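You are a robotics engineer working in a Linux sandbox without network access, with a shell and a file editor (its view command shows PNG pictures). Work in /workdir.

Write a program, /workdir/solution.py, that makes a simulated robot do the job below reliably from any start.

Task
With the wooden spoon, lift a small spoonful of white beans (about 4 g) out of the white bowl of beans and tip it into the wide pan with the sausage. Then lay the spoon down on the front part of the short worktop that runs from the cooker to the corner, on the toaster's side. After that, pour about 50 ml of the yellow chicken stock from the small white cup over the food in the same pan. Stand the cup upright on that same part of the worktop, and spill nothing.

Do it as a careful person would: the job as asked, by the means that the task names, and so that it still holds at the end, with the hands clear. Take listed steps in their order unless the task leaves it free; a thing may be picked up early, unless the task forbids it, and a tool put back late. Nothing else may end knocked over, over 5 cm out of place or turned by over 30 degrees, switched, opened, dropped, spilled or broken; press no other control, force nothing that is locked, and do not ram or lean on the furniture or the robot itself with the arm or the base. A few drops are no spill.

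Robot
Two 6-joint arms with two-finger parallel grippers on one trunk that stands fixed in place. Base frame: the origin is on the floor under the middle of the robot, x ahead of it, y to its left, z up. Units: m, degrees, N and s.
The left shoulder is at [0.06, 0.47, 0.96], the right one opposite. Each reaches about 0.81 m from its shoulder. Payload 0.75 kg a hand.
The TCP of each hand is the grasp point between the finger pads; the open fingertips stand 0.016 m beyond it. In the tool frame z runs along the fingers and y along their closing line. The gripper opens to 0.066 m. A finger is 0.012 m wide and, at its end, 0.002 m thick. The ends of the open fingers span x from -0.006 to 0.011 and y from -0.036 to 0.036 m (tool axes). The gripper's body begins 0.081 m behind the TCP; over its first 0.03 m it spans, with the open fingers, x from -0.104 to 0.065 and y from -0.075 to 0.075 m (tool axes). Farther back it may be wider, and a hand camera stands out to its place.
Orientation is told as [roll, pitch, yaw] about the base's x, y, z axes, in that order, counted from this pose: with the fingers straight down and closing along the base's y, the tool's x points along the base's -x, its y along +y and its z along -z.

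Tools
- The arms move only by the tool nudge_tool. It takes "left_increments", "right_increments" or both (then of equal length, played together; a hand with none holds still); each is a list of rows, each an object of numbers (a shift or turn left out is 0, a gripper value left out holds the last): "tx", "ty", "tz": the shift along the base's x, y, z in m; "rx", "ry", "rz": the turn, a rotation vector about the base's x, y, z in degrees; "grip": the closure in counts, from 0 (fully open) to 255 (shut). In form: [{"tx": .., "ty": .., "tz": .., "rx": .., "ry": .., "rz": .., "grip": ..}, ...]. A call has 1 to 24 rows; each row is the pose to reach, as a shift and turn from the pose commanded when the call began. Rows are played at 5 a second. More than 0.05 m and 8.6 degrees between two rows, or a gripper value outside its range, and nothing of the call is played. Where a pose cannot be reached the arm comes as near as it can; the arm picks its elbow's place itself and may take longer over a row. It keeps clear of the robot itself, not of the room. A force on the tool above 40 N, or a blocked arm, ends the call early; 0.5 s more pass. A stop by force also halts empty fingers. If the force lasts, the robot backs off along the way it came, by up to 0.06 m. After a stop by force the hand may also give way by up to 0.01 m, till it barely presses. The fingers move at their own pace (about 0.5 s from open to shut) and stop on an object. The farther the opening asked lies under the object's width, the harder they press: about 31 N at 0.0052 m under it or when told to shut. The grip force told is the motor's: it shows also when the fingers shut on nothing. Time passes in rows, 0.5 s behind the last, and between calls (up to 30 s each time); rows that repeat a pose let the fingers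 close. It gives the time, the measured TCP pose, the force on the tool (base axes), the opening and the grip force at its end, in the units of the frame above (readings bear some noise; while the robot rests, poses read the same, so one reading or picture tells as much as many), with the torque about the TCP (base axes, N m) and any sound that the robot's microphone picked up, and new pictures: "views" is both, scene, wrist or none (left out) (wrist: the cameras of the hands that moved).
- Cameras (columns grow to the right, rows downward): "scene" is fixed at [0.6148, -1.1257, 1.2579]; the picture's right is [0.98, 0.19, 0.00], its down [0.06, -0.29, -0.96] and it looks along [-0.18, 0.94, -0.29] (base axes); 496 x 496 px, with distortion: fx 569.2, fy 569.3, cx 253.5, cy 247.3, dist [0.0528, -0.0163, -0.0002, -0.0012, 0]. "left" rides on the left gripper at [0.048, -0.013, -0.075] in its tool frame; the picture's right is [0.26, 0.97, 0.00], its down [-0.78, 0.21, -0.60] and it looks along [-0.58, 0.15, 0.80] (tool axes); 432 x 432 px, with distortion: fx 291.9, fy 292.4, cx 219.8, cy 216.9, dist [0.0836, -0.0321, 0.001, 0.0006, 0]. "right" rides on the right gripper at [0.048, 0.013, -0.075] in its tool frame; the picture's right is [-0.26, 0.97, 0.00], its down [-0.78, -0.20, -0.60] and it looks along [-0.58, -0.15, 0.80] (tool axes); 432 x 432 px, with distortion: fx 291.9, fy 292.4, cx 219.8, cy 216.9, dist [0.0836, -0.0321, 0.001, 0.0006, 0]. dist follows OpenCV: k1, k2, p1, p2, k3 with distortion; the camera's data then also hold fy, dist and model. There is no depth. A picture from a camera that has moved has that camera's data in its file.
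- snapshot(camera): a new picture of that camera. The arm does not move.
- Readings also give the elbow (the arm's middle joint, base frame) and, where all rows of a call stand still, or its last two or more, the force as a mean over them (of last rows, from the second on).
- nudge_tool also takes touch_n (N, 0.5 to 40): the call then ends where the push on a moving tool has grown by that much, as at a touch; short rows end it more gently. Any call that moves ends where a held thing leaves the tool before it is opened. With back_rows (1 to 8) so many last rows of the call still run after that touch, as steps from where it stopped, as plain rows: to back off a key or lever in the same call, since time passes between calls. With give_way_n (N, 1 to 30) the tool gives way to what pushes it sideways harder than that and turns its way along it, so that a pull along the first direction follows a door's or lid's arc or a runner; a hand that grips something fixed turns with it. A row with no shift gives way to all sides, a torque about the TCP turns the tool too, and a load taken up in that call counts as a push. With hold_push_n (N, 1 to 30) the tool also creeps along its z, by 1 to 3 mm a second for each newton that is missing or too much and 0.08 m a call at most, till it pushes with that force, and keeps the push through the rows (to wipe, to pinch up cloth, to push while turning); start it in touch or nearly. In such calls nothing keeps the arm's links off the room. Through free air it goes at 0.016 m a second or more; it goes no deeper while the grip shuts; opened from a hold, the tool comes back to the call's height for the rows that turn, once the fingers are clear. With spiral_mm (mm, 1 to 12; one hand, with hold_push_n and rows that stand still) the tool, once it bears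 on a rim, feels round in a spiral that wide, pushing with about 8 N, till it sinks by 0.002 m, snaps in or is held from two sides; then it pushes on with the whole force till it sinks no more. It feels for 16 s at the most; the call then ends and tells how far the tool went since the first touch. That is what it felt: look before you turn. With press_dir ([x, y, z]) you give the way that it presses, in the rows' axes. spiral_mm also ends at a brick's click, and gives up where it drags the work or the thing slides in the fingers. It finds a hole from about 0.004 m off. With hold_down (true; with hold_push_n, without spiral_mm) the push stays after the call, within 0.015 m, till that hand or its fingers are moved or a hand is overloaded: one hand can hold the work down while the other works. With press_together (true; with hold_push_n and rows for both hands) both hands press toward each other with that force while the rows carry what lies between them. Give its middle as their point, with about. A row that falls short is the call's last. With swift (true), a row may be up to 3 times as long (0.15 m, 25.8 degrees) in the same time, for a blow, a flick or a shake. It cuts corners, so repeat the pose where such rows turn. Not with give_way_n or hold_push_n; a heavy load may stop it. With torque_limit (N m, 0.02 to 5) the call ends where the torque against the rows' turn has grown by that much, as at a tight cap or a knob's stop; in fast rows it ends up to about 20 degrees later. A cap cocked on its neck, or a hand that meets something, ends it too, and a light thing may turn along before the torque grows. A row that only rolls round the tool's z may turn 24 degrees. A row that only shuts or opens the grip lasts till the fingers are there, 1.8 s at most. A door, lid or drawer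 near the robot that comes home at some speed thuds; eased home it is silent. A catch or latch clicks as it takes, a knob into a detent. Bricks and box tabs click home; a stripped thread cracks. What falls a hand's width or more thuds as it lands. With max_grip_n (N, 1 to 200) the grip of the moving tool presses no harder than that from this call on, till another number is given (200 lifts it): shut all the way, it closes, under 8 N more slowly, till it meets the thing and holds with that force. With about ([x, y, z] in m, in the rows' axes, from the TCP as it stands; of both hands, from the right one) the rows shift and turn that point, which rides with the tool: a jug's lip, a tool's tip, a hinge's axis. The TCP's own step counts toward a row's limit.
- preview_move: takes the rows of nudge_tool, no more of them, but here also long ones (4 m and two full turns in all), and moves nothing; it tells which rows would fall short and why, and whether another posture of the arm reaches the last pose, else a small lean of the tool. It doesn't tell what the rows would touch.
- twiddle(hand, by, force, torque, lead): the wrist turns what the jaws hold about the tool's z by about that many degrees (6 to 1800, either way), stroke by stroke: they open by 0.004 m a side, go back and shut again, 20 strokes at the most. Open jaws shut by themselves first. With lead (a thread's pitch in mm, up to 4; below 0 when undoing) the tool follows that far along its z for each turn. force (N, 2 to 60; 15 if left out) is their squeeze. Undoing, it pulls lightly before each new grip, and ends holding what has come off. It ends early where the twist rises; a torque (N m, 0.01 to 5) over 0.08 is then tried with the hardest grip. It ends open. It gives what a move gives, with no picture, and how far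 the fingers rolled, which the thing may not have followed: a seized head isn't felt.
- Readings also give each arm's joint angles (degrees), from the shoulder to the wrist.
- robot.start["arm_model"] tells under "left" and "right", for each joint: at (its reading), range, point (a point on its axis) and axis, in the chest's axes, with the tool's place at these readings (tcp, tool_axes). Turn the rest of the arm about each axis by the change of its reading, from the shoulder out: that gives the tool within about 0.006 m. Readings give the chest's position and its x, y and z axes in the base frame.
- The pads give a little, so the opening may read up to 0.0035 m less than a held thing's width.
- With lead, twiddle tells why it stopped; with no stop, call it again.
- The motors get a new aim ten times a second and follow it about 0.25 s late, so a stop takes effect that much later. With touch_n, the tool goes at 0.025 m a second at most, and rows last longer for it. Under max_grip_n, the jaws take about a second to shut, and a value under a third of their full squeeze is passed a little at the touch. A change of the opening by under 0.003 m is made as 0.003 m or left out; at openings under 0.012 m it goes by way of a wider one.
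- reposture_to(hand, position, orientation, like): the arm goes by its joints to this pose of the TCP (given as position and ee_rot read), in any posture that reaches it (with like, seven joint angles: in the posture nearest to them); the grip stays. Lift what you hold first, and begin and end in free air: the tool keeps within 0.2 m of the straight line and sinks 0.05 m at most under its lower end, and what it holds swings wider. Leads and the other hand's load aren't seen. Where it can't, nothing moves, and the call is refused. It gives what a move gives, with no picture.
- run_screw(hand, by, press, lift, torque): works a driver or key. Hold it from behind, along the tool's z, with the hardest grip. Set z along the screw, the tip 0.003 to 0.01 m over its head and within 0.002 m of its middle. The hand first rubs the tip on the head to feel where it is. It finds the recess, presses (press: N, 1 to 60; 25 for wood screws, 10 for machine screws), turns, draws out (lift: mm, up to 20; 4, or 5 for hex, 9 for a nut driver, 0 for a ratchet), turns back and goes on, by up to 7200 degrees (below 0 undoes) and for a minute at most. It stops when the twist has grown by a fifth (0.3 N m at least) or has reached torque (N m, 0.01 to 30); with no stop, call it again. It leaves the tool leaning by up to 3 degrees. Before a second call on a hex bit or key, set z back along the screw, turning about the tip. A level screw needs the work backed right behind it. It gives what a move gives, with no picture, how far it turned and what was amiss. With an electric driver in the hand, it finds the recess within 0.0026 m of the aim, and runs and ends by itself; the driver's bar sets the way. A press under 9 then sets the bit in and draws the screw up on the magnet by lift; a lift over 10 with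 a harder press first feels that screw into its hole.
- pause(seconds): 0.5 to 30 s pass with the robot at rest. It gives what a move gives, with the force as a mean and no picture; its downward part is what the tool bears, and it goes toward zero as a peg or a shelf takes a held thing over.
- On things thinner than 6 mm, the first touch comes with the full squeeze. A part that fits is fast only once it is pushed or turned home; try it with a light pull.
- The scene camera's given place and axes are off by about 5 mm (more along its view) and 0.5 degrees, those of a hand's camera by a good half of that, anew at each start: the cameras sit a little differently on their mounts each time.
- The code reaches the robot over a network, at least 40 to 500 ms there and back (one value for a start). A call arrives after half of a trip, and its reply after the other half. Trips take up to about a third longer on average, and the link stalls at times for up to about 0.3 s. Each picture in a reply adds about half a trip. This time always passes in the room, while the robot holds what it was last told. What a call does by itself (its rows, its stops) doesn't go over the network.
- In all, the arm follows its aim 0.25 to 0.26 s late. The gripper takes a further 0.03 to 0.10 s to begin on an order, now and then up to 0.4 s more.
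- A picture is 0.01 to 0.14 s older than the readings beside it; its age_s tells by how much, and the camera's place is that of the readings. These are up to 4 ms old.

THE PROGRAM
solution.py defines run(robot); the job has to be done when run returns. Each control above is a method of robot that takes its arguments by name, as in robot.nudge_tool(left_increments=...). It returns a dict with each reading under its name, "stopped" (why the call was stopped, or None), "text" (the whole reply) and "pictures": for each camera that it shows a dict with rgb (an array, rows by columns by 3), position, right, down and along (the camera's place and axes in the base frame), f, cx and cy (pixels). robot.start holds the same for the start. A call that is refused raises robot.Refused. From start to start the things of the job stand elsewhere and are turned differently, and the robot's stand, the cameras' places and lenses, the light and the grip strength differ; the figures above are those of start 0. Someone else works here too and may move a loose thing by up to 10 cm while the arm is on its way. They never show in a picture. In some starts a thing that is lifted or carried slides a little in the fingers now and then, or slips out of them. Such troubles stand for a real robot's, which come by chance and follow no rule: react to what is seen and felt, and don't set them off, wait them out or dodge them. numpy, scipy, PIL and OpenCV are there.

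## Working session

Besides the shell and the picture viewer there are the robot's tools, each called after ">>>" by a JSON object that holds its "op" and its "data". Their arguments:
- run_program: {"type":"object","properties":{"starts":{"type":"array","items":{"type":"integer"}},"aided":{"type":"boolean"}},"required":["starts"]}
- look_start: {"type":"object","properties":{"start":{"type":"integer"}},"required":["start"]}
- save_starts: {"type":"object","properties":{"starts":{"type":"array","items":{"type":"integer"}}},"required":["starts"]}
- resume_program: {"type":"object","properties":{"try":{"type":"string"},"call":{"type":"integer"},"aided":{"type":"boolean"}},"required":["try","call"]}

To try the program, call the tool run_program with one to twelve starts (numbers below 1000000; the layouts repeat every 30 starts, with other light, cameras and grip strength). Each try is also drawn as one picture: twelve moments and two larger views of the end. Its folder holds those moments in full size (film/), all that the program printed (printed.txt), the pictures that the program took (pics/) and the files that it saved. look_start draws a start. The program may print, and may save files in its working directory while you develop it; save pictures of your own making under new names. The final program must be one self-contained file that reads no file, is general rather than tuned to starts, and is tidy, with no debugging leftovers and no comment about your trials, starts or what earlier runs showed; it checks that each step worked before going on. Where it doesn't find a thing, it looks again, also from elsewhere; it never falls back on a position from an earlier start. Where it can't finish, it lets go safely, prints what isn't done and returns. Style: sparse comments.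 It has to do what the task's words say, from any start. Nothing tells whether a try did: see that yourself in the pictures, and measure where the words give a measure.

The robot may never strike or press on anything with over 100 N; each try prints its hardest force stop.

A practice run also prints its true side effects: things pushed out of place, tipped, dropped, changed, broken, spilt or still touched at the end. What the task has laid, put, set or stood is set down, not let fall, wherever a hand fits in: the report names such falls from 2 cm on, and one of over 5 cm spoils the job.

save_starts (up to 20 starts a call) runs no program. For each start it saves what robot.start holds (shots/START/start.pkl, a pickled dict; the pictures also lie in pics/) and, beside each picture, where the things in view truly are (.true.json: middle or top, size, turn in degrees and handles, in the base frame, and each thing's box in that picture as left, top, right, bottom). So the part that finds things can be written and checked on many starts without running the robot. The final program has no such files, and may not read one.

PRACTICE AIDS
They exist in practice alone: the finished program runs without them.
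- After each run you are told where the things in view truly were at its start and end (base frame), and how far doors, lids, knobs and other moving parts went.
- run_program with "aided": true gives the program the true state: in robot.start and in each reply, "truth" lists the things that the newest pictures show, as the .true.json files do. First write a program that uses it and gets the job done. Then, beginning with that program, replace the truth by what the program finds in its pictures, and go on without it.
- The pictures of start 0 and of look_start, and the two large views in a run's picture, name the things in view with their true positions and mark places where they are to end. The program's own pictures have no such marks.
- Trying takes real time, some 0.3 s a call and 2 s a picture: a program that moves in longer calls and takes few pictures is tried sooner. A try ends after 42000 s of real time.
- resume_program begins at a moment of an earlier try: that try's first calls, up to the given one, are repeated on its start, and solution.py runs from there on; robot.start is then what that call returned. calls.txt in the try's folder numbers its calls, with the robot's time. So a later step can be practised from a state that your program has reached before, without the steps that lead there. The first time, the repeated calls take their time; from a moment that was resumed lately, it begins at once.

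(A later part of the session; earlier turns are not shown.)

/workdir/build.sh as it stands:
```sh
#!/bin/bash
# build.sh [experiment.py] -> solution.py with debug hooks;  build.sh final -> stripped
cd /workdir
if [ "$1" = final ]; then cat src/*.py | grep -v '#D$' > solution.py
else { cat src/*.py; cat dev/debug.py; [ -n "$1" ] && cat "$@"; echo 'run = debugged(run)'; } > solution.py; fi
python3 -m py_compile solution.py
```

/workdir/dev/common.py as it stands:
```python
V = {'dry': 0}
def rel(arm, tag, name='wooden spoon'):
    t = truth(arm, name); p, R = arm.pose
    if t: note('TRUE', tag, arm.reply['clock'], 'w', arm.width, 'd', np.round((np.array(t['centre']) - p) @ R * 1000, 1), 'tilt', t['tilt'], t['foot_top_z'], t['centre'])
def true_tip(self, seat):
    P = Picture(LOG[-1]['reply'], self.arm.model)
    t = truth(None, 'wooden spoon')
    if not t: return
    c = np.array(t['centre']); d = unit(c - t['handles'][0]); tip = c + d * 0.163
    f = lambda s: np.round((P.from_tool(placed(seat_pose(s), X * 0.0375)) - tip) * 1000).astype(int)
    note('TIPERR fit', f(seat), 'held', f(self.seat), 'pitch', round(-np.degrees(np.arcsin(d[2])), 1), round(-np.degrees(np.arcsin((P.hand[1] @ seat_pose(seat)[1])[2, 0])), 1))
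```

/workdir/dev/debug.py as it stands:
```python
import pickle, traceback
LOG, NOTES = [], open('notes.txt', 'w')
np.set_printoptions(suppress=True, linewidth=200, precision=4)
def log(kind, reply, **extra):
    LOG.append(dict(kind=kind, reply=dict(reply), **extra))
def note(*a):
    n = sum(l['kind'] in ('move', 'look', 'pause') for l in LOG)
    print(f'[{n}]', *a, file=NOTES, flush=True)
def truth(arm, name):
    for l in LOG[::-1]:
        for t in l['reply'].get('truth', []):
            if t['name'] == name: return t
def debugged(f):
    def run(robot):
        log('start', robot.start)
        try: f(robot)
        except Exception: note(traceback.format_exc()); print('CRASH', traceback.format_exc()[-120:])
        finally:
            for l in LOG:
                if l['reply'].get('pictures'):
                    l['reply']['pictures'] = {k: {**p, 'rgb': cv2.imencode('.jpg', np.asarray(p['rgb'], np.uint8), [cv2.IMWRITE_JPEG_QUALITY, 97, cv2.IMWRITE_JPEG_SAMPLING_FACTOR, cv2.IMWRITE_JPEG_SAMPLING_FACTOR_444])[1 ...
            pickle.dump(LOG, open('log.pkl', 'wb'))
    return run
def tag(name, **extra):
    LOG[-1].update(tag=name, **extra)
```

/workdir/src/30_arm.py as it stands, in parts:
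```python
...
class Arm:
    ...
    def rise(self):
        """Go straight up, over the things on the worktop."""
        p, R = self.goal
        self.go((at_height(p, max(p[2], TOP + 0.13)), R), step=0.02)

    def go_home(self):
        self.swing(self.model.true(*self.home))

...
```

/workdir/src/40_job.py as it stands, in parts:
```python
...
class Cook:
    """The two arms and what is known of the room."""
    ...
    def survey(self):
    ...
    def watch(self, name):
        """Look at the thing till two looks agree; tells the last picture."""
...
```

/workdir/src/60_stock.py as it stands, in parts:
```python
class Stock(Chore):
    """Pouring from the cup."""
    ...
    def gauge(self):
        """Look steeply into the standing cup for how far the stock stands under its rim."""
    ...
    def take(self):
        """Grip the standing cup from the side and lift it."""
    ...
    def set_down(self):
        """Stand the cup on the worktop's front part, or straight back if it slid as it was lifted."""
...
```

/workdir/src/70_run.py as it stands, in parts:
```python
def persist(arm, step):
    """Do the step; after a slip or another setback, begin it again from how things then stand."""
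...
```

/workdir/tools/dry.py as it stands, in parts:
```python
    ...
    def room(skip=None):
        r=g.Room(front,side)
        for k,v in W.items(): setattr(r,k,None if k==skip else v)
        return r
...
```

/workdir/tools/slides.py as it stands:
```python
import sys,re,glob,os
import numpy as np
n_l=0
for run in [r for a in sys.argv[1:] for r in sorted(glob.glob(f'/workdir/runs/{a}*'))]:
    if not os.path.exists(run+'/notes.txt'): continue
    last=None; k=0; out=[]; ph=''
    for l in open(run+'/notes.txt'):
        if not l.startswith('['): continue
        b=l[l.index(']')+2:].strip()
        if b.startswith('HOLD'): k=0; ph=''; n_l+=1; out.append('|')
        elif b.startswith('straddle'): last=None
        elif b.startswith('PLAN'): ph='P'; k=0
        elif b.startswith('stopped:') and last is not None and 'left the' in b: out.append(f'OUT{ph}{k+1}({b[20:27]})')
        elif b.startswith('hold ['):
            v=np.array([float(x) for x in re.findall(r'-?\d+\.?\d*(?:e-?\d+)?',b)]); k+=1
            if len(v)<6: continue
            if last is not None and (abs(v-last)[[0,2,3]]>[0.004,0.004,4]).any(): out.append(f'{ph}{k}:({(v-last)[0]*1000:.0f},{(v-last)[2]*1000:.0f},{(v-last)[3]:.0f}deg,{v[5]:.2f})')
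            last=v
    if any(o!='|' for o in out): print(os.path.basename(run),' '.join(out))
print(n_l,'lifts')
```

>>> {"op": "run_program", "data": {"starts": [132,141,0,3,9,137], "aided": true}}

```text
start 132: the program ran to its end; ended at 89 s after 65 calls; force stops 0; side effects: none; picture: runs/033_start132/film.png
truly, at the start (base frame, m): wooden spoon middle [0.352, -0.352, 0.92], turned 93.0 degrees; bean bowl middle [0.484, -0.482, 0.95], turned 175.0 degrees; saute pan middle [0.405, 0.054, 0.967], turned -154.0 degrees; short worktop top [0.47, -0.39, 0.914], turned -90.0 degrees; small white cup middle [0.503, -0.286, 0.95], turned 58.0 degrees; phone middle [0.375, 0.695, 0.918], turned -72.0 degrees; saucepan middle [0.626, 0.52, 0.992], turned 142.0 degrees
truly, at the end (base frame, m): wooden spoon middle [0.352, -0.352, 0.92], turned 93.0 degrees; bean bowl middle [0.484, -0.482, 0.95], turned 175.0 degrees; saute pan middle [0.405, 0.054, 0.967], turned -154.0 degrees; short worktop top [0.47, -0.39, 0.914], turned -90.0 degrees; small white cup middle [0.465, -0.256, 0.95], turned 26.0 degrees; oven dial middle [0.83, 0.184, 1.135], turned to 0.0 degrees (shut 0.0, open 260.0); rear right ring knob middle [0.832, 0.088, 1.135], turned to 0.0 degrees (shut 0.0, open 165.0)
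truly, parts that move: toaster cancel button slides from 0 (shut) to 2 (open) mm: -0 at the start, -0 to -0 on the way, -0 at the end; toaster browning dial turns from 0 (shut) to 250 (open) degrees: 100 at the start, 100 to 100 on the way, 100 at the end; gadget drawer slides from 0 (shut) to 380 (open) mm: 0 at the start, 0 to 0 on the way, 0 at the end; toaster lever slides from 0 (shut) to 76 (open) mm: -0 at the start, -0 to -0 on the way, -0 at the end; oven dial turns from 0 (shut) to 260 (open) degrees: 0 at the start, 0 to 0 on the way, 0 at the end; rear right ring knob turns from 0 (shut) to 165 (open) degrees: 0 at the start, 0 to 0 on the way, 0 at the end; front right ring knob turns from 0 (shut) to 165 (open) degrees: 0 at the start, 0 to 0 on the way, 0 at the end; oven light button slides from 0 (shut) to 2 (open) mm: -0 at the start, -0 to -0 on the way, -0 at the end

start 141: the program ran to its end; ended at 122 s after 68 calls; force stops 0; side effects: none; picture: runs/033_start141/film.png
truly, at the start (base frame, m): wooden spoon middle [0.352, -0.352, 0.92], turned 93.0 degrees; bean bowl middle [0.478, -0.44, 0.95], turned -90.0 degrees; saute pan middle [0.492, 0.05, 0.967], turned 0.0 degrees; short worktop top [0.47, -0.39, 0.914], turned -90.0 degrees; small white cup middle [0.474, -0.314, 0.95], turned -51.0 degrees; phone middle [0.375, 0.695, 0.918], turned -72.0 degrees; hob light button middle [0.549, 0.525, 1.49], slid to -0.0 (shut 0.0, open 0.002); saucepan middle [0.626, 0.52, 0.992], turned 142.0 degrees; toaster cancel button middle [0.595, -0.468, 0.952], slid to -0.0 (shut 0.0, open 0.002)
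truly, at the end (base frame, m): wooden spoon middle [0.352, -0.352, 0.92], turned 93.0 degrees; bean bowl middle [0.478, -0.44, 0.95], turned -90.0 degrees; saute pan middle [0.492, 0.05, 0.967], turned 0.0 degrees; short worktop top [0.47, -0.39, 0.914], turned -90.0 degrees; small white cup middle [0.492, -0.261, 0.95], turned 2.0 degrees; microwave time dial middle [0.54, 0.2, 1.487], turned to 0.0 degrees (shut 0.0, open 240.0); microwave stop button middle [0.548, 0.125, 1.49], slid to -0.0 (shut 0.0, open 0.002); microwave start button middle [0.548, 0.08, 1.49], slid to -0.0 (shut 0.0, open 0.002); toaster cancel button middle [0.595, -0.468, 0.952], slid to -0.0 (shut 0.0, open 0.002)
truly, parts that move: hob light button slides from 0 (shut) to 2 (open) mm: -0 at the start, -0 to -0 on the way, -0 at the end; toaster cancel button slides from 0 (shut) to 2 (open) mm: -0 at the start, -0 to -0 on the way, -0 at the end; toaster browning dial turns from 0 (shut) to 250 (open) degrees: 100 at the start, 100 to 100 on the way, 100 at the end; gadget drawer slides from 0 (shut) to 380 (open) mm: 0 at the start, 0 to 0 on the way, 0 at the end; toaster lever slides from 0 (shut) to 76 (open) mm: -0 at the start, -0 to -0 on the way, -0 at the end; microwave start button slides from 0 (shut) to 2 (open) mm: -0 at the start, -0 to -0 on the way, -0 at the end; microwave stop button slides from 0 (shut) to 2 (open) mm: -0 at the start, -0 to -0 on the way, -0 at the end; microwave time dial turns from 0 (shut) to 240 (open) degrees: 0 at the start, 0 to 0 on the way, 0 at the end

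start 0: the program ran to its end; ended at 104 s after 67 calls; force stops 0; side effects: none; picture: runs/033_start0/film.png
truly, at the start (base frame, m): wooden spoon middle [0.402, -0.352, 0.92], turned 93.0 degrees; bean bowl middle [0.532, -0.484, 0.95], turned 83.0 degrees; saute pan middle [0.455, 0.054, 0.967], turned -154.0 degrees; short worktop top [0.52, -0.39, 0.914], turned -90.0 degrees; small white cup middle [0.509, -0.331, 0.95], turned -128.0 degrees; phone middle [0.425, 0.695, 0.918], turned -72.0 degrees
truly, at the end (base frame, m): wooden spoon middle [0.402, -0.352, 0.92], turned 93.0 degrees; bean bowl middle [0.532, -0.484, 0.95], turned 83.0 degrees; saute pan middle [0.455, 0.054, 0.967], turned -154.0 degrees; short worktop top [0.52, -0.39, 0.914], turned -90.0 degrees; small white cup middle [0.518, -0.258, 0.95], turned -130.0 degrees
truly, parts that move: toaster cancel button slides from 0 (shut) to 2 (open) mm: -0 at the start, -0 to -0 on the way, -0 at the end; toaster browning dial turns from 0 (shut) to 250 (open) degrees: 100 at the start, 100 to 100 on the way, 100 at the end; gadget drawer slides from 0 (shut) to 380 (open) mm: 0 at the start, 0 to 0 on the way, 0 at the end; toaster lever slides from 0 (shut) to 76 (open) mm: -0 at the start, -0 to -0 on the way, -0 at the end; front right ring knob turns from 0 (shut) to 165 (open) degrees: 0 at the start, 0 to 0 on the way, 0 at the end; rear right ring knob turns from 0 (shut) to 165 (open) degrees: 0 at the start, 0 to 0 on the way, 0 at the end; oven dial turns from 0 (shut) to 260 (open) degrees: 0 at the start, 0 to 0 on the way, 0 at the end

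start 3: the program ran to its end; ended at 105 s after 66 calls; force stops 0; side effects: none; picture: runs/033_start3/film.png
truly, at the start (base frame, m): wooden spoon middle [0.352, -0.352, 0.92], turned 93.0 degrees; bean bowl middle [0.478, -0.44, 0.95], turned -90.0 degrees; saute pan middle [0.405, 0.054, 0.967], turned -154.0 degrees; short worktop top [0.47, -0.39, 0.914], turned -90.0 degrees; small white cup middle [0.525, -0.265, 0.95], turned 1.0 degrees; phone middle [0.375, 0.695, 0.918], turned -72.0 degrees; toaster cancel button middle [0.595, -0.468, 0.952], slid to -0.0 (shut 0.0, open 0.002); saucepan middle [0.626, 0.52, 0.992], turned 142.0 degrees; toaster browning dial middle [0.583, -0.527, 0.952], turned to 100.0 degrees (shut 0.0, open 250.0)
truly, at the end (base frame, m): wooden spoon middle [0.352, -0.352, 0.92], turned 93.0 degrees; bean bowl middle [0.478, -0.44, 0.95], turned -90.0 degrees; saute pan middle [0.405, 0.054, 0.967], turned -154.0 degrees; short worktop top [0.47, -0.39, 0.914], turned -90.0 degrees; small white cup middle [0.461, -0.256, 0.95], turned -44.0 degrees; microwave time dial middle [0.54, 0.2, 1.487], turned to 0.0 degrees (shut 0.0, open 240.0); microwave stop button middle [0.548, 0.125, 1.49], slid to -0.0 (shut 0.0, open 0.002); microwave start button middle [0.548, 0.08, 1.49], slid to -0.0 (shut 0.0, open 0.002); toaster cancel button middle [0.595, -0.468, 0.952], slid to -0.0 (shut 0.0, open 0.002); oven dial middle [0.83, 0.184, 1.135], turned to 0.0 degrees (shut 0.0, open 260.0); toaster browning dial middle [0.583, -0.527, 0.952], turned to 100.0 degrees (shut 0.0, open 250.0); rear right ring knob middle [0.832, 0.088, 1.135], turned to 0.0 degrees (shut 0.0, open 165.0)
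truly, parts that move: toaster cancel button slides from 0 (shut) to 2 (open) mm: -0 at the start, -0 to -0 on the way, -0 at the end; toaster browning dial turns from 0 (shut) to 250 (open) degrees: 100 at the start, 100 to 100 on the way, 100 at the end; gadget drawer slides from 0 (shut) to 380 (open) mm: 0 at the start, 0 to 0 on the way, 0 at the end; toaster lever slides from 0 (shut) to 76 (open) mm: -0 at the start, -0 to -0 on the way, -0 at the end; microwave start button slides from 0 (shut) to 2 (open) mm: -0 at the start, -0 to -0 on the way, -0 at the end; microwave stop button slides from 0 (shut) to 2 (open) mm: -0 at the start, -0 to -0 on the way, -0 at the end; microwave time dial turns from 0 (shut) to 240 (open) degrees: 0 at the start, 0 to 0 on the way, 0 at the end; oven dial turns from 0 (shut) to 260 (open) degrees: 0 at the start, 0 to 0 on the way, 0 at the end

start 9: the program ran to its end; ended at 96 s after 64 calls; force stops 0; side effects: none; picture: runs/033_start9/film.png
truly, at the start (base frame, m): wooden spoon middle [0.349, -0.423, 0.92], turned 89.0 degrees; bean bowl middle [0.479, -0.458, 0.95], turned -5.0 degrees; saute pan middle [0.404, 0.054, 0.967], turned -154.0 degrees; short worktop top [0.47, -0.39, 0.914], turned -90.0 degrees; small white cup middle [0.448, -0.324, 0.95], turned -21.0 degrees; phone middle [0.375, 0.695, 0.918], turned -72.0 degrees; toaster cancel button middle [0.596, -0.468, 0.952], slid to -0.0 (shut 0.0, open 0.002); toaster browning dial middle [0.584, -0.527, 0.952], turned to 100.0 degrees (shut 0.0, open 250.0); saucepan middle [0.626, 0.52, 0.992], turned 142.0 degrees; toaster lever middle [0.696, -0.512, 1.04], slid to -0.0 (shut 0.0, open 0.076)
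truly, at the end (base frame, m): wooden spoon middle [0.349, -0.423, 0.92], turned 89.0 degrees; bean bowl middle [0.479, -0.458, 0.95], turned -5.0 degrees; saute pan middle [0.404, 0.054, 0.967], turned -154.0 degrees; short worktop top [0.47, -0.39, 0.914], turned -90.0 degrees; small white cup middle [0.471, -0.26, 0.95], turned 19.0 degrees; toaster cancel button middle [0.596, -0.468, 0.952], slid to -0.0 (shut 0.0, open 0.002); toaster browning dial middle [0.584, -0.527, 0.952], turned to 100.0 degrees (shut 0.0, open 250.0); toaster lever middle [0.696, -0.512, 1.04], slid to -0.0 (shut 0.0, open 0.076); oven dial middle [0.83, 0.184, 1.135], turned to 0.0 degrees (shut 0.0, open 260.0)
truly, parts that move: toaster cancel button slides from 0 (shut) to 2 (open) mm: -0 at the start, -0 to -0 on the way, -0 at the end; toaster browning dial turns from 0 (shut) to 250 (open) degrees: 100 at the start, 100 to 100 on the way, 100 at the end; toaster lever slides from 0 (shut) to 76 (open) mm: -0 at the start, -0 to -0 on the way, -0 at the end; gadget drawer slides from 0 (shut) to 380 (open) mm: 0 at the start, 0 to 0 on the way, 0 at the end; oven dial turns from 0 (shut) to 260 (open) degrees: 0 at the start, 0 to 0 on the way, 0 at the end; rear right ring knob turns from 0 (shut) to 165 (open) degrees: 0 at the start, 0 to 0 on the way, 0 at the end; front right ring knob turns from 0 (shut) to 165 (open) degrees: 0 at the start, 0 to 0 on the way, 0 at the end

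start 137: the program ran to its end; ended at 93 s after 65 calls; force stops 0; side effects: none; picture: runs/033_start137/film.png
truly, at the start (base frame, m): wooden spoon middle [0.352, -0.352, 0.92], turned 93.0 degrees; bean bowl middle [0.478, -0.44, 0.95], turned -90.0 degrees; saute pan middle [0.53, 0.107, 0.967], turned 0.0 degrees; short worktop top [0.47, -0.39, 0.914], turned -90.0 degrees; small white cup middle [0.518, -0.324, 0.95], turned 169.0 degrees; phone middle [0.375, 0.695, 0.918], turned -72.0 degrees; toaster cancel button middle [0.595, -0.468, 0.952], slid to -0.0 (shut 0.0, open 0.002); saucepan middle [0.626, 0.52, 0.992], turned 142.0 degrees; toaster browning dial middle [0.583, -0.527, 0.952], turned to 100.0 degrees (shut 0.0, open 250.0)
truly, at the end (base frame, m): wooden spoon middle [0.352, -0.352, 0.92], turned 93.0 degrees; bean bowl middle [0.479, -0.443, 0.95], turned -93.0 degrees; saute pan middle [0.53, 0.107, 0.967], turned 0.0 degrees; short worktop top [0.47, -0.39, 0.914], turned -90.0 degrees; small white cup middle [0.471, -0.256, 0.95], turned 154.0 degrees; toaster cancel button middle [0.595, -0.468, 0.952], slid to -0.0 (shut 0.0, open 0.002); toaster browning dial middle [0.583, -0.527, 0.952], turned to 100.0 degrees (shut 0.0, open 250.0)
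truly, parts that move: toaster cancel button slides from 0 (shut) to 2 (open) mm: -0 at the start, -0 to -0 on the way, -0 at the end; toaster browning dial turns from 0 (shut) to 250 (open) degrees: 100 at the start, 100 to 100 on the way, 100 at the end; gadget drawer slides from 0 (shut) to 380 (open) mm: 0 at the start, 0 to 0 on the way, 0 at the end; toaster lever slides from 0 (shut) to 76 (open) mm: -0 at the start, -0 to -0 on the way, -0 at the end; rear right ring knob turns from 0 (shut) to 165 (open) degrees: 0 at the start, 0 to 0 on the way, 0 at the end; front right ring knob turns from 0 (shut) to 165 (open) degrees: 0 at the start, 0 to 0 on the way, 0 at the end; oven dial turns from 0 (shut) to 260 (open) degrees: 0 at the start, 0 to 0 on the way, 0 at the end
```

```bash
cd /workdir; python3 tools/slides.py 033; sed -n '/HOLD/,$p' runs/033_start132/notes.txt | cut -c1-150 | head -42; grep -E "stance|cup \[|hover|straddle" runs/033_start137/notes.txt runs/033_start141/notes.txt | cut -c1-150
```

```text
033_start0 | 4:(-5,-1,4deg,0.85)
033_start141 | 6:(-5,-2,3deg,0.88)
033_start3 | 6:(-6,-2,5deg,0.69) P3:(4,1,-3deg,0.68)
033_start9 | 6:(-7,-1,3deg,0.89) P2:(-4,-3,5deg,0.87)
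6 lifts
[37]    HOLD [-0.0018 -0.0007  0.0018 55.1747  0.    ]
[38]    err [ 1.1 -1.5 -7.1] [-0.1  0.6 -0.4] [0.4, -2.3, -11.0] 0.0422
[39] hold [-0.0017 -0.0009  0.0013 55.6086 -0.313 ] 0.9354838709677419
[39] TRUE held 41.9 w 0.0422 d [  2.6   9.2 -27.5] tilt 1 [0.928, 1.001] [0.502, -0.289, 0.964]
[40]    err [-0.7 -0.3 -1.8] [-0.3  0.1 -0.3] [1.1, -1.9, -12.1] 0.0416
[41] hold [-0.0046 -0.0008  0.0007 58.3789 -0.192 ] 0.9180327868852459
[41] TRUE held 45.1 w 0.0416 d [  4.7   9.3 -29.8] tilt 3 [0.95, 1.026] [0.497, -0.287, 0.988]
[42]    err [ 0.3  1.4 -0.7] [0.1 0.2 0. ] [1.9, -1.8, -12.2] 0.0416
[43] hold [-0.0044 -0.0009  0.0005 58.7647 -0.2043] 0.9672131147540983
[43] TRUE held 48.3 w 0.0416 d [  4.3   9.9 -30.2] tilt 3 [0.971, 1.046] [0.498, -0.285, 1.009]
[44]    err [ 0.3  0.5 -0.7] [-0.1  0.2 -0.1] [2.0, -0.2, -10.8] 0.0416
[45] hold [-0.0051 -0.0007  0.0012 58.3953 -0.0661] 0.8524590163934426
[45] TRUE held 51.2 w 0.0416 d [  4.4   9.7 -30.1] tilt 3 [0.99, 1.066] [0.498, -0.286, 1.028]
[46]    err [-0.8  0.5 -0. ] [ 0.1 -0.   0.3] [1.9, -0.4, -11.3] 0.0416
[47] hold [-0.0049 -0.0007  0.0009 58.8653 -0.2425] 0.8852459016393442
[47] TRUE held 54.2 w 0.0416 d [  4.2   9.9 -30. ] tilt 3 [1.01, 1.085] [0.497, -0.286, 1.048]
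[48]    err [-4.  -0.7 -2. ] [0.1 0.4 0.4] [-11.3, -23.4, -8.5] 0.0409
[49] food 0.98 0.98 [0 0]
[50] hold [-0.0072 -0.0003 -0.0001 60.8809 -0.3022] 0.8666666666666667
[50] TRUE held 60.5 w 0.0409 d [  8.4  14.4 -28.6] tilt 6 [1.038, 1.116] [0.424, 0.046, 1.077]
[51]    err [-0.4  0.8 -2.9] [-0.   0.3  0.3] [-14.8, -22.0, -4.6] 0.0409
[52] food 0.76 0.76 [0 0]
[53] hold [-0.0067 -0.0009 -0.0003 61.07    0.221 ] 0.8833333333333333
[53] TRUE held 64.4 w 0.0409 d [  5.6  15.  -24.8] tilt 1 [1.005, 1.079] [0.465, 0.089, 1.042]
[53] PLAN final 69.302852468094 off 0.025000000000000012 heading -10.0 [np.float64(1.024), np.float64(1.007), np.float64(1.002)]
[54] hold [-0.0068 -0.0009 -0.0002 60.9698 -0.1453] 0.8666666666666667
[54] TRUE held 64.4 w 0.0409 d [  5.6  15.  -24.8] tilt 1 [1.005, 1.079] [0.465, 0.089, 1.042]
[54] stance 0.02 [ 0.472 -0.268  0.914] -72 [-0.0072 -0.0007  0.0003 60.0864  0.    ]
[55]    err [0.8 2.2 2.9] [-0.4 -0.8 -0.1] [13.7, 13.1, -3.0] 0.0403
[56] hold [-0.0096 -0.0004 -0.0007 62.7701 -0.0556] 0.8833333333333333
[56] TRUE held 71.7 w 0.0403 d [ 10.    3.3 -38.3] tilt 2 [1.013, 1.087] [0.465, -0.252, 1.05]
[57]    err [0.7 0.8 4.1] [-0.  -0.6  0.2] [2.7, 3.1, 3.5] 0.0403
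[58] hold [-0.0094 -0.0006 -0.0001 63.2234 -0.1078] 0.8448275862068966
[58] TRUE held 74.7 w 0.0403 d [  9.5   1.8 -36.5] tilt 2 [0.928, 1.002] [0.465, -0.256, 0.965]
[59]    err [ 1.1 -0.7  3.6] [-0.1 -0.4 -0.2] [0.4, 1.8, 4.4] 0.0403
[59] TRUE down 77.2 w 0.0403 d [  9.1   2.3 -36.7] tilt 2 [0.914, 0.988] [0.466, -0.257, 0.951]
[60]    err [ 1.  -0.7  1.8] [-0.3 -0.2 -0.2] [-5.0, -5.6, 1.8] 0.0657
[60] TRUE free 80.5 w 0.0657 d [  9.1   2.3 -38.3] tilt 0 [0.914, 0.986] [0.465, -0.256, 0.95]
[61]    err [0.6 0.6 0.9] [ 0.  -0.  -0.1] [0.4, 0.1, -7.8] 0.0657
[62]    err [ 2.1 -0.8  2.1] [ 0.7  0.1 -0.1] [-0.3, 0.1, -8.1] 0.0657
[63] headroom 0.014600000000000002 [ 0.4714 -0.268   0.0138] 0.95
[63] GAUGE [ 0.4705 -0.2678  0.914 ] 1.0 0.013781842667963388
runs/033_start137/notes.txt:[23] cup [ 0.5202 -0.3264  0.914 ]
runs/033_start137/notes.txt:[25] cup [ 0.521  -0.3253  0.914 ]
runs/033_start137/notes.txt:[27] stance 0.001 [ 0.5214 -0.3254  0.914 ] -48 [ 0.  0.  0. 55.  0.]
runs/033_start137/notes.txt:[31] hover [-0.0006  0.      0.    ] 0.5888888888888889
runs/033_start137/notes.txt:[37] straddle [ 0.0015 -0.0029  0.0009 57.2165 -0.7968] 0.7796610169491526
runs/033_start137/notes.txt:[54] stance 0.02 [ 0.474 -0.258  0.914] -72 [-0.0015 -0.0005  0.0007 54.9868  0.    ]
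runs/033_start141/notes.txt:[24] cup [ 0.4673 -0.2984  0.914 ]
runs/033_start141/notes.txt:[26] cup [ 0.4673 -0.2984  0.914 ]
runs/033_start141/notes.txt:[28] stance 0.02 [ 0.4675 -0.2983  0.914 ] -104 [ 0.  0.  0. 55.  0.]
runs/033_start141/notes.txt:[32] hover [0.0007 0.0028 0.    ] 0.6666666666666666
runs/033_start141/notes.txt:[38] straddle [-0.0003  0.0011 -0.0018 54.1579  0.5139] 0.8032786885245902
runs/033_start141/notes.txt:[57] stance 0.02 [ 0.485 -0.245  0.914] -56 [-0.0062 -0.0018 -0.0008 57.6714  0.    ]
```

```bash
cd /workdir && cat > dev/cuploop.py <<'EOF'
def run(robot):
    cook = Cook(robot); cook.survey(); broth = Stock(cook)
    def once():
        if cook.arm.holds: broth.set_down()
        if cook.room.cup is None: cook.watch('cup'); broth.gauge()
        broth.take(); broth.set_down(); broth.gauge()
    cook.watch('cup'); broth.gauge()
    for _ in range(7): persist(cook.arm, once)
    cook.arm.rise(); cook.arm.go_home()
EOF
./build.sh dev/common.py dev/cuploop.py
```

```text
(no output)
```

>>> {"op": "run_program", "data": {"starts": [132,141,0,3,9,147], "aided": true}}

```text
start 132: the program ran to its end; ended at 321 s after 234 calls; force stops 0; side effects: none; picture: runs/034_start132/film.png
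truly, at the start (base frame, m): wooden spoon middle [0.352, -0.352, 0.92], turned 93.0 degrees; bean bowl middle [0.484, -0.482, 0.95], turned 175.0 degrees; saute pan middle [0.405, 0.054, 0.967], turned -154.0 degrees; short worktop top [0.47, -0.39, 0.914], turned -90.0 degrees; small white cup middle [0.503, -0.286, 0.95], turned 58.0 degrees; phone middle [0.375, 0.695, 0.918], turned -72.0 degrees; saucepan middle [0.626, 0.52, 0.992], turned 142.0 degrees
truly, at the end (base frame, m): wooden spoon middle [0.352, -0.352, 0.92], turned 93.0 degrees; bean bowl middle [0.484, -0.482, 0.95], turned 175.0 degrees; saute pan middle [0.405, 0.054, 0.967], turned -154.0 degrees; short worktop top [0.47, -0.39, 0.914], turned -90.0 degrees; small white cup middle [0.468, -0.258, 0.95], turned 27.0 degrees; oven dial middle [0.83, 0.184, 1.135], turned to 0.0 degrees (shut 0.0, open 260.0); rear right ring knob middle [0.832, 0.088, 1.135], turned to 0.0 degrees (shut 0.0, open 165.0)
truly, parts that move: toaster cancel button slides from 0 (shut) to 2 (open) mm: -0 at the start, -0 to -0 on the way, -0 at the end; toaster browning dial turns from 0 (shut) to 250 (open) degrees: 100 at the start, 100 to 100 on the way, 100 at the end; gadget drawer slides from 0 (shut) to 380 (open) mm: 0 at the start, 0 to 0 on the way, 0 at the end; toaster lever slides from 0 (shut) to 76 (open) mm: -0 at the start, -0 to -0 on the way, -0 at the end; oven dial turns from 0 (shut) to 260 (open) degrees: 0 at the start, 0 to 0 on the way, 0 at the end; rear right ring knob turns from 0 (shut) to 165 (open) degrees: 0 at the start, 0 to 0 on the way, 0 at the end; front right ring knob turns from 0 (shut) to 165 (open) degrees: 0 at the start, 0 to 0 on the way, 0 at the end

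start 141: the program ran to its end; ended at 405 s after 220 calls; force stops 0; side effects: none; picture: runs/034_start141/film.png
truly, at the start (base frame, m): wooden spoon middle [0.352, -0.352, 0.92], turned 93.0 degrees; bean bowl middle [0.478, -0.44, 0.95], turned -90.0 degrees; saute pan middle [0.492, 0.05, 0.967], turned 0.0 degrees; short worktop top [0.47, -0.39, 0.914], turned -90.0 degrees; small white cup middle [0.474, -0.314, 0.95], turned -51.0 degrees; phone middle [0.375, 0.695, 0.918], turned -72.0 degrees; hob light button middle [0.549, 0.525, 1.49], slid to -0.0 (shut 0.0, open 0.002); saucepan middle [0.626, 0.52, 0.992], turned 142.0 degrees; toaster cancel button middle [0.595, -0.468, 0.952], slid to -0.0 (shut 0.0, open 0.002)
truly, at the end (base frame, m): wooden spoon middle [0.352, -0.352, 0.92], turned 93.0 degrees; bean bowl middle [0.478, -0.44, 0.95], turned -90.0 degrees; saute pan middle [0.492, 0.05, 0.967], turned 0.0 degrees; short worktop top [0.47, -0.39, 0.914], turned -90.0 degrees; small white cup middle [0.491, -0.26, 0.95], turned -100.0 degrees; microwave time dial middle [0.54, 0.2, 1.487], turned to 0.0 degrees (shut 0.0, open 240.0); microwave stop button middle [0.548, 0.125, 1.49], slid to -0.0 (shut 0.0, open 0.002); microwave start button middle [0.548, 0.08, 1.49], slid to -0.0 (shut 0.0, open 0.002); toaster cancel button middle [0.595, -0.468, 0.952], slid to -0.0 (shut 0.0, open 0.002)
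truly, parts that move: hob light button slides from 0 (shut) to 2 (open) mm: -0 at the start, -0 to -0 on the way, -0 at the end; toaster cancel button slides from 0 (shut) to 2 (open) mm: -0 at the start, -0 to -0 on the way, -0 at the end; toaster browning dial turns from 0 (shut) to 250 (open) degrees: 100 at the start, 100 to 100 on the way, 100 at the end; gadget drawer slides from 0 (shut) to 380 (open) mm: 0 at the start, 0 to 0 on the way, 0 at the end; toaster lever slides from 0 (shut) to 76 (open) mm: -0 at the start, -0 to -0 on the way, -0 at the end; microwave start button slides from 0 (shut) to 2 (open) mm: -0 at the start, -0 to -0 on the way, -0 at the end; microwave stop button slides from 0 (shut) to 2 (open) mm: -0 at the start, -0 to -0 on the way, -0 at the end; microwave time dial turns from 0 (shut) to 240 (open) degrees: 0 at the start, 0 to 0 on the way, 0 at the end

start 0: the program ran to its end; ended at 373 s after 233 calls; force stops 0; side effects: none; picture: runs/034_start0/film.png
truly, at the start (base frame, m): wooden spoon middle [0.402, -0.352, 0.92], turned 93.0 degrees; bean bowl middle [0.532, -0.484, 0.95], turned 83.0 degrees; saute pan middle [0.455, 0.054, 0.967], turned -154.0 degrees; short worktop top [0.52, -0.39, 0.914], turned -90.0 degrees; small white cup middle [0.509, -0.331, 0.95], turned -128.0 degrees; phone middle [0.425, 0.695, 0.918], turned -72.0 degrees
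truly, at the end (base frame, m): wooden spoon middle [0.402, -0.352, 0.92], turned 93.0 degrees; bean bowl middle [0.532, -0.484, 0.95], turned 83.0 degrees; saute pan middle [0.455, 0.054, 0.967], turned -154.0 degrees; short worktop top [0.52, -0.39, 0.914], turned -90.0 degrees; small white cup middle [0.515, -0.257, 0.95], turned -130.0 degrees
truly, parts that move: toaster cancel button slides from 0 (shut) to 2 (open) mm: -0 at the start, -0 to -0 on the way, -0 at the end; toaster browning dial turns from 0 (shut) to 250 (open) degrees: 100 at the start, 100 to 100 on the way, 100 at the end; gadget drawer slides from 0 (shut) to 380 (open) mm: 0 at the start, 0 to 0 on the way, 0 at the end; toaster lever slides from 0 (shut) to 76 (open) mm: -0 at the start, -0 to -0 on the way, -0 at the end

start 3: the program ran to its end; ended at 473 s after 300 calls; force stops 0; side effects: none; picture: runs/034_start3/film.png
truly, at the start (base frame, m): wooden spoon middle [0.352, -0.352, 0.92], turned 93.0 degrees; bean bowl middle [0.478, -0.44, 0.95], turned -90.0 degrees; saute pan middle [0.405, 0.054, 0.967], turned -154.0 degrees; short worktop top [0.47, -0.39, 0.914], turned -90.0 degrees; small white cup middle [0.525, -0.265, 0.95], turned 1.0 degrees; phone middle [0.375, 0.695, 0.918], turned -72.0 degrees; toaster cancel button middle [0.595, -0.468, 0.952], slid to -0.0 (shut 0.0, open 0.002); saucepan middle [0.626, 0.52, 0.992], turned 142.0 degrees; toaster browning dial middle [0.583, -0.527, 0.952], turned to 100.0 degrees (shut 0.0, open 250.0)
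truly, at the end (base frame, m): wooden spoon middle [0.352, -0.352, 0.92], turned 93.0 degrees; bean bowl middle [0.478, -0.44, 0.95], turned -90.0 degrees; saute pan middle [0.405, 0.054, 0.967], turned -154.0 degrees; short worktop top [0.47, -0.39, 0.914], turned -90.0 degrees; small white cup middle [0.466, -0.259, 0.95], turned -38.0 degrees; microwave time dial middle [0.54, 0.2, 1.487], turned to 0.0 degrees (shut 0.0, open 240.0); microwave stop button middle [0.548, 0.125, 1.49], slid to -0.0 (shut 0.0, open 0.002); microwave start button middle [0.548, 0.08, 1.49], slid to -0.0 (shut 0.0, open 0.002); toaster cancel button middle [0.595, -0.468, 0.952], slid to -0.0 (shut 0.0, open 0.002); oven dial middle [0.83, 0.184, 1.135], turned to 0.0 degrees (shut 0.0, open 260.0); toaster browning dial middle [0.583, -0.527, 0.952], turned to 100.0 degrees (shut 0.0, open 250.0); rear right ring knob middle [0.832, 0.088, 1.135], turned to 0.0 degrees (shut 0.0, open 165.0)
truly, parts that move: toaster cancel button slides from 0 (shut) to 2 (open) mm: -0 at the start, -0 to -0 on the way, -0 at the end; toaster browning dial turns from 0 (shut) to 250 (open) degrees: 100 at the start, 100 to 100 on the way, 100 at the end; gadget drawer slides from 0 (shut) to 380 (open) mm: 0 at the start, 0 to 0 on the way, 0 at the end; toaster lever slides from 0 (shut) to 76 (open) mm: -0 at the start, -0 to -0 on the way, -0 at the end; microwave start button slides from 0 (shut) to 2 (open) mm: -0 at the start, -0 to -0 on the way, -0 at the end; microwave stop button slides from 0 (shut) to 2 (open) mm: -0 at the start, -0 to -0 on the way, -0 at the end; microwave time dial turns from 0 (shut) to 240 (open) degrees: 0 at the start, 0 to 0 on the way, 0 at the end; oven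 dial turns from 0 (shut) to 260 (open) degrees: 0 at the start, 0 to 0 on the way, 0 at the end

start 9: the program ran to its end; ended at 342 s after 223 calls; force stops 0; side effects: none; picture: runs/034_start9/film.png
truly, at the start (base frame, m): wooden spoon middle [0.349, -0.423, 0.92], turned 89.0 degrees; bean bowl middle [0.479, -0.458, 0.95], turned -5.0 degrees; saute pan middle [0.404, 0.054, 0.967], turned -154.0 degrees; short worktop top [0.47, -0.39, 0.914], turned -90.0 degrees; small white cup middle [0.448, -0.324, 0.95], turned -21.0 degrees; phone middle [0.375, 0.695, 0.918], turned -72.0 degrees; toaster cancel button middle [0.596, -0.468, 0.952], slid to -0.0 (shut 0.0, open 0.002); toaster browning dial middle [0.584, -0.527, 0.952], turned to 100.0 degrees (shut 0.0, open 250.0); saucepan middle [0.626, 0.52, 0.992], turned 142.0 degrees; toaster lever middle [0.696, -0.512, 1.04], slid to -0.0 (shut 0.0, open 0.076)
truly, at the end (base frame, m): wooden spoon middle [0.349, -0.423, 0.92], turned 89.0 degrees; bean bowl middle [0.479, -0.458, 0.95], turned -5.0 degrees; saute pan middle [0.404, 0.054, 0.967], turned -154.0 degrees; short worktop top [0.47, -0.39, 0.914], turned -90.0 degrees; small white cup middle [0.47, -0.258, 0.95], turned 20.0 degrees; toaster cancel button middle [0.596, -0.468, 0.952], slid to -0.0 (shut 0.0, open 0.002); toaster browning dial middle [0.584, -0.527, 0.952], turned to 100.0 degrees (shut 0.0, open 250.0); toaster lever middle [0.696, -0.512, 1.04], slid to -0.0 (shut 0.0, open 0.076); oven dial middle [0.83, 0.184, 1.135], turned to 0.0 degrees (shut 0.0, open 260.0)
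truly, parts that move: toaster cancel button slides from 0 (shut) to 2 (open) mm: -0 at the start, -0 to -0 on the way, -0 at the end; toaster browning dial turns from 0 (shut) to 250 (open) degrees: 100 at the start, 100 to 100 on the way, 100 at the end; toaster lever slides from 0 (shut) to 76 (open) mm: -0 at the start, -0 to -0 on the way, -0 at the end; gadget drawer slides from 0 (shut) to 380 (open) mm: 0 at the start, 0 to 0 on the way, 0 at the end; oven dial turns from 0 (shut) to 260 (open) degrees: 0 at the start, 0 to 0 on the way, 0 at the end

start 147: the program ran to its end; ended at 293 s after 214 calls; force stops 0; side effects: spilled 9 ml or g; something was spilt; picture: runs/034_start147/film.png
truly, at the start (base frame, m): wooden spoon middle [0.352, -0.352, 0.92], turned 93.0 degrees; bean bowl middle [0.482, -0.402, 0.95], turned 98.0 degrees; saute pan middle [0.405, 0.054, 0.967], turned -154.0 degrees; short worktop top [0.47, -0.39, 0.914], turned -90.0 degrees; small white cup middle [0.482, -0.266, 0.95], turned 80.0 degrees; phone middle [0.375, 0.695, 0.918], turned -72.0 degrees; saucepan middle [0.626, 0.52, 0.992], turned 142.0 degrees; toaster cancel button middle [0.595, -0.468, 0.952], slid to -0.0 (shut 0.0, open 0.002)
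truly, at the end (base frame, m): wooden spoon middle [0.352, -0.352, 0.92], turned 93.0 degrees; bean bowl middle [0.482, -0.402, 0.95], turned 98.0 degrees; saute pan middle [0.405, 0.054, 0.967], turned -154.0 degrees; small white cup middle [0.468, -0.257, 0.95], turned 73.0 degrees; salt pig middle [0.651, -0.249, 0.973], turned -108.0 degrees; toaster cancel button middle [0.595, -0.468, 0.952], slid to -0.0 (shut 0.0, open 0.002); cube salt shaker middle [0.676, -0.333, 0.933], turned -86.0 degrees; gadget drawer middle [0.521, -0.368, 0.786], slid to 0.0 (shut 0.0, open 0.38); oven dial middle [0.83, 0.184, 1.135], turned to 0.0 degrees (shut 0.0, open 260.0)
truly, parts that move: toaster cancel button slides from 0 (shut) to 2 (open) mm: -0 at the start, -0 to -0 on the way, -0 at the end; toaster browning dial turns from 0 (shut) to 250 (open) degrees: 100 at the start, 100 to 100 on the way, 100 at the end; gadget drawer slides from 0 (shut) to 380 (open) mm: 0 at the start, 0 to 0 on the way, 0 at the end; toaster lever slides from 0 (shut) to 76 (open) mm: -0 at the start, -0 to -0 on the way, -0 at the end; oven dial turns from 0 (shut) to 260 (open) degrees: 0 at the start, 0 to 0 on the way, 0 at the end; front right ring knob turns from 0 (shut) to 165 (open) degrees: 0 at the start, 0 to 0 on the way, 0 at the end
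CRASH , line 1047, in locate
    raise Trouble(f'the {name} is not to be seen')
<run_path>.Trouble: the cup is not to be seen
```

```bash
cd /workdir; python3 tools/slides.py 034; for s in 132 141 0 3 9 147; do echo $s $(grep GAUGE runs/034_start$s/notes.txt | awk '{printf "%.1f ", $NF*1000}'); grep -h SETBACK runs/034_start$s/notes.txt | cut -c1-130; done; grep -v '   err' runs/034_start147/notes.txt | sed -n '/HOLD/,$p' | grep -v "cup None" | cut -c1-150 | head -50
```

```text
034_start132 | | 1:(-1,-44,-1deg,0.63) 2:(-2,24,-2deg,0.76) | | | | |
034_start141 | | | | 2:(-1,-23,1deg,0.73) | | | 7:(-4,-1,2deg,0.85)
034_start147 | 3:(-6,-47,-16deg,0.94) | 2:(-2,-38,-1deg,0.86) | | | OUT4(row 7 ()
40 lifts
132 13.8 13.7 14.3 13.9 13.7 13.8 14.0 13.8
141 16.1 16.1 16.2 16.0 16.0 16.3 16.0 16.1
0 16.3 16.5 16.6 16.4 16.5 16.4 16.2 16.4
3 14.2 14.3 14.0 14.1 14.0 14.0 14.0 14.0
9 17.9 18.3 18.3 18.2 17.8 18.2 18.6 18.9
147 15.1 18.5 18.4 18.0 18.2
[153] SETBACK stopped in row 7 (right hand): the held thing left the tool; the commanded pose is now the measured one [('once', 18
[169] SETBACK the cup is not to be seen [('once', 1815), ('watch', 1053), ('locate', 1047)]
[184] SETBACK the cup is not to be seen [('once', 1815), ('watch', 1053), ('locate', 1047)]
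[199] SETBACK the cup is not to be seen [('once', 1815), ('watch', 1053), ('locate', 1047)]
[214] SETBACK the cup is not to be seen [('once', 1815), ('watch', 1053), ('locate', 1047)]
[34]    HOLD [-0.0011 -0.0008  0.0016 55.1966  0.    ]
[36] hold [-0.0009 -0.0008  0.0018 56.0352 -0.0042] 0.9538461538461539
[36] TRUE held 44.2 w 0.0423 d [ -2.1  -2.  -20.7] tilt 1 [0.933, 1.005] [0.482, -0.264, 0.969]
[38] hold [-0.0009 -0.0006  0.0012 55.3097 -0.0426] 0.9384615384615385
[38] TRUE held 47.6 w 0.0423 d [ -2.2  -2.5 -21. ] tilt 1 [0.952, 1.025] [0.48, -0.265, 0.989]
[40] hold [-0.0066 -0.0005 -0.0462 39.5863  0.6221] 0.9433962264150944
[40] TRUE held 50.8 w 0.0433 d [34.7 -2.8 11.6] tilt 16 [0.917, 1.005] [0.483, -0.27, 0.961]
[41] hold [-0.0067 -0.0005 -0.0455 38.3149  1.2539] 0.9433962264150944
[41] TRUE held 50.8 w 0.0433 d [34.7 -2.8 11.6] tilt 16 [0.917, 1.005] [0.483, -0.27, 0.961]
[43] hold [-0.0067 -0.0006 -0.046  38.7764  1.2177] 0.8679245283018868
[43] TRUE held 54.7 w 0.0433 d [34.6 -2.5 11.1] tilt 1 [0.927, 1.0] [0.481, -0.263, 0.964]
[44] TRUE down 57.3 w 0.0433 d [34.3 -2.7 11. ] tilt 2 [0.914, 0.988] [0.48, -0.264, 0.951]
[45] TRUE free 60.6 w 0.0657 d [36.1 -3.3 10.9] tilt 0 [0.914, 0.986] [0.479, -0.263, 0.95]
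[48] headroom 0.020600000000000004 [ 0.481  -0.2613  0.0185] 0.9166666666666666
[48] GAUGE [ 0.4801 -0.2612  0.914 ] 1.0 0.018475850668293915
[48] RESULT 0
[48] stance 0.02 [ 0.4801 -0.2612  0.914 ] -88 [ 0.  0.  0. 55.  0.]
[51] hover [-0.0001  0.0003  0.    ] 0.6444444444444445
[54] straddle [ 0.0011 -0.0009 -0.0003 56.4948 -0.1588] 0.8840579710144928
[54] TRUE open 74.0 w 0.0657 d [ -1.3  -2.5 -19.2] tilt 0 [0.914, 0.986] [0.479, -0.263, 0.95]
[56] hold [-0.0003 -0.0007  0.001  56.4702  0.0778] 0.7910447761194029
[56] TRUE held 75.9 w 0.0427 d [ -1.9  -3.4 -19.4] tilt 0 [0.914, 0.986] [0.478, -0.264, 0.95]
[56]    HOLD [-0.0003 -0.0007  0.0007 55.2089  0.    ]
[58] hold [ 0.0001 -0.0012  0.0009 56.3124 -0.237 ] 0.8955223880597015
[58] TRUE held 78.5 w 0.0427 d [ -1.6  -2.8 -19. ] tilt 1 [0.929, 1.002] [0.479, -0.263, 0.965]
[60] hold [-0.0021 -0.0005 -0.0369 55.1006  2.0034] 0.8571428571428571
[60] TRUE held 82.3 w 0.0435 d [30.7 -4.1 -0.4] tilt 2 [0.915, 0.99] [0.475, -0.261, 0.953]
[61] hold [-0.0022 -0.0004 -0.0362 53.4378  2.849 ] 0.9107142857142857
[61] TRUE held 82.3 w 0.0435 d [30.7 -4.1 -0.4] tilt 2 [0.915, 0.99] [0.475, -0.261, 0.953]
[63] hold [-0.0019 -0.0005 -0.0367 54.1942  2.4199] 0.9821428571428571
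[63] TRUE held 85.2 w 0.0435 d [30.3 -4.4  0.3] tilt 2 [0.914, 0.988] [0.476, -0.26, 0.951]
[64] TRUE down 87.0 w 0.0435 d [30.2 -3.5  0.5] tilt 2 [0.914, 0.988] [0.477, -0.26, 0.951]
[65] TRUE free 90.3 w 0.0658 d [33.1 -4.4 -2.9] tilt 0 [0.914, 0.986] [0.475, -0.259, 0.95]
[68] headroom 0.020600000000000004 [ 0.4769 -0.2576  0.0184] 0.9
[68] GAUGE [ 0.4759 -0.2575  0.914 ] 1.0 0.01840428005375257
[68] RESULT 0
[68] stance 0.02 [ 0.4759 -0.2575  0.914 ] -72 [ 0.  0.  0. 55.  0.]
[72] hover [-0.0002  0.0006  0.    ] 0.5555555555555556
[78] straddle [ 0.0006  0.0008  0.0018 55.7743 -0.428 ] 0.8636363636363636
[78] TRUE open 107.0 w 0.0658 d [ -2.3  -1.3 -21. ] tilt 0 [0.914, 0.986] [0.475, -0.259, 0.95]
[80] hold [ 0.0003 -0.0008  0.0022 55.7429 -0.7931] 0.8
[80] TRUE held 108.9 w 0.0427 d [ -2.4  -3.1 -21.5] tilt 0 [0.914, 0.986] [0.473, -0.26, 0.95]
[80]    HOLD [ 0.0003 -0.0008  0.0024 55.0364  0.    ]
[82] hold [ 0.0005 -0.001   0.0023 56.6375 -0.86  ] 0.8636363636363636
[82] TRUE held 111.5 w 0.0427 d [ -3.   -3.3 -21. ] tilt 0 [0.935, 1.007] [0.473, -0.259, 0.971]
[84] hold [ 0.0001 -0.0007  0.0021 56.2191 -0.723 ] 0.9090909090909091
[84] TRUE held 114.6 w 0.0427 d [ -2.3  -2.9 -21.5] tilt 0 [0.954, 1.027] [0.473, -0.258, 0.99]
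[86] hold [ 0.0006 -0.001   0.0026 56.3842 -0.8607] 0.8208955223880597
[86] TRUE held 117.7 w 0.0427 d [ -3.7  -2.8 -21.6] tilt 0 [0.973, 1.046] [0.474, -0.258, 1.01]
[88] hold [-0.0019 -0.0005  0.0021 56.7358 -0.0946] 0.7846153846153846
```

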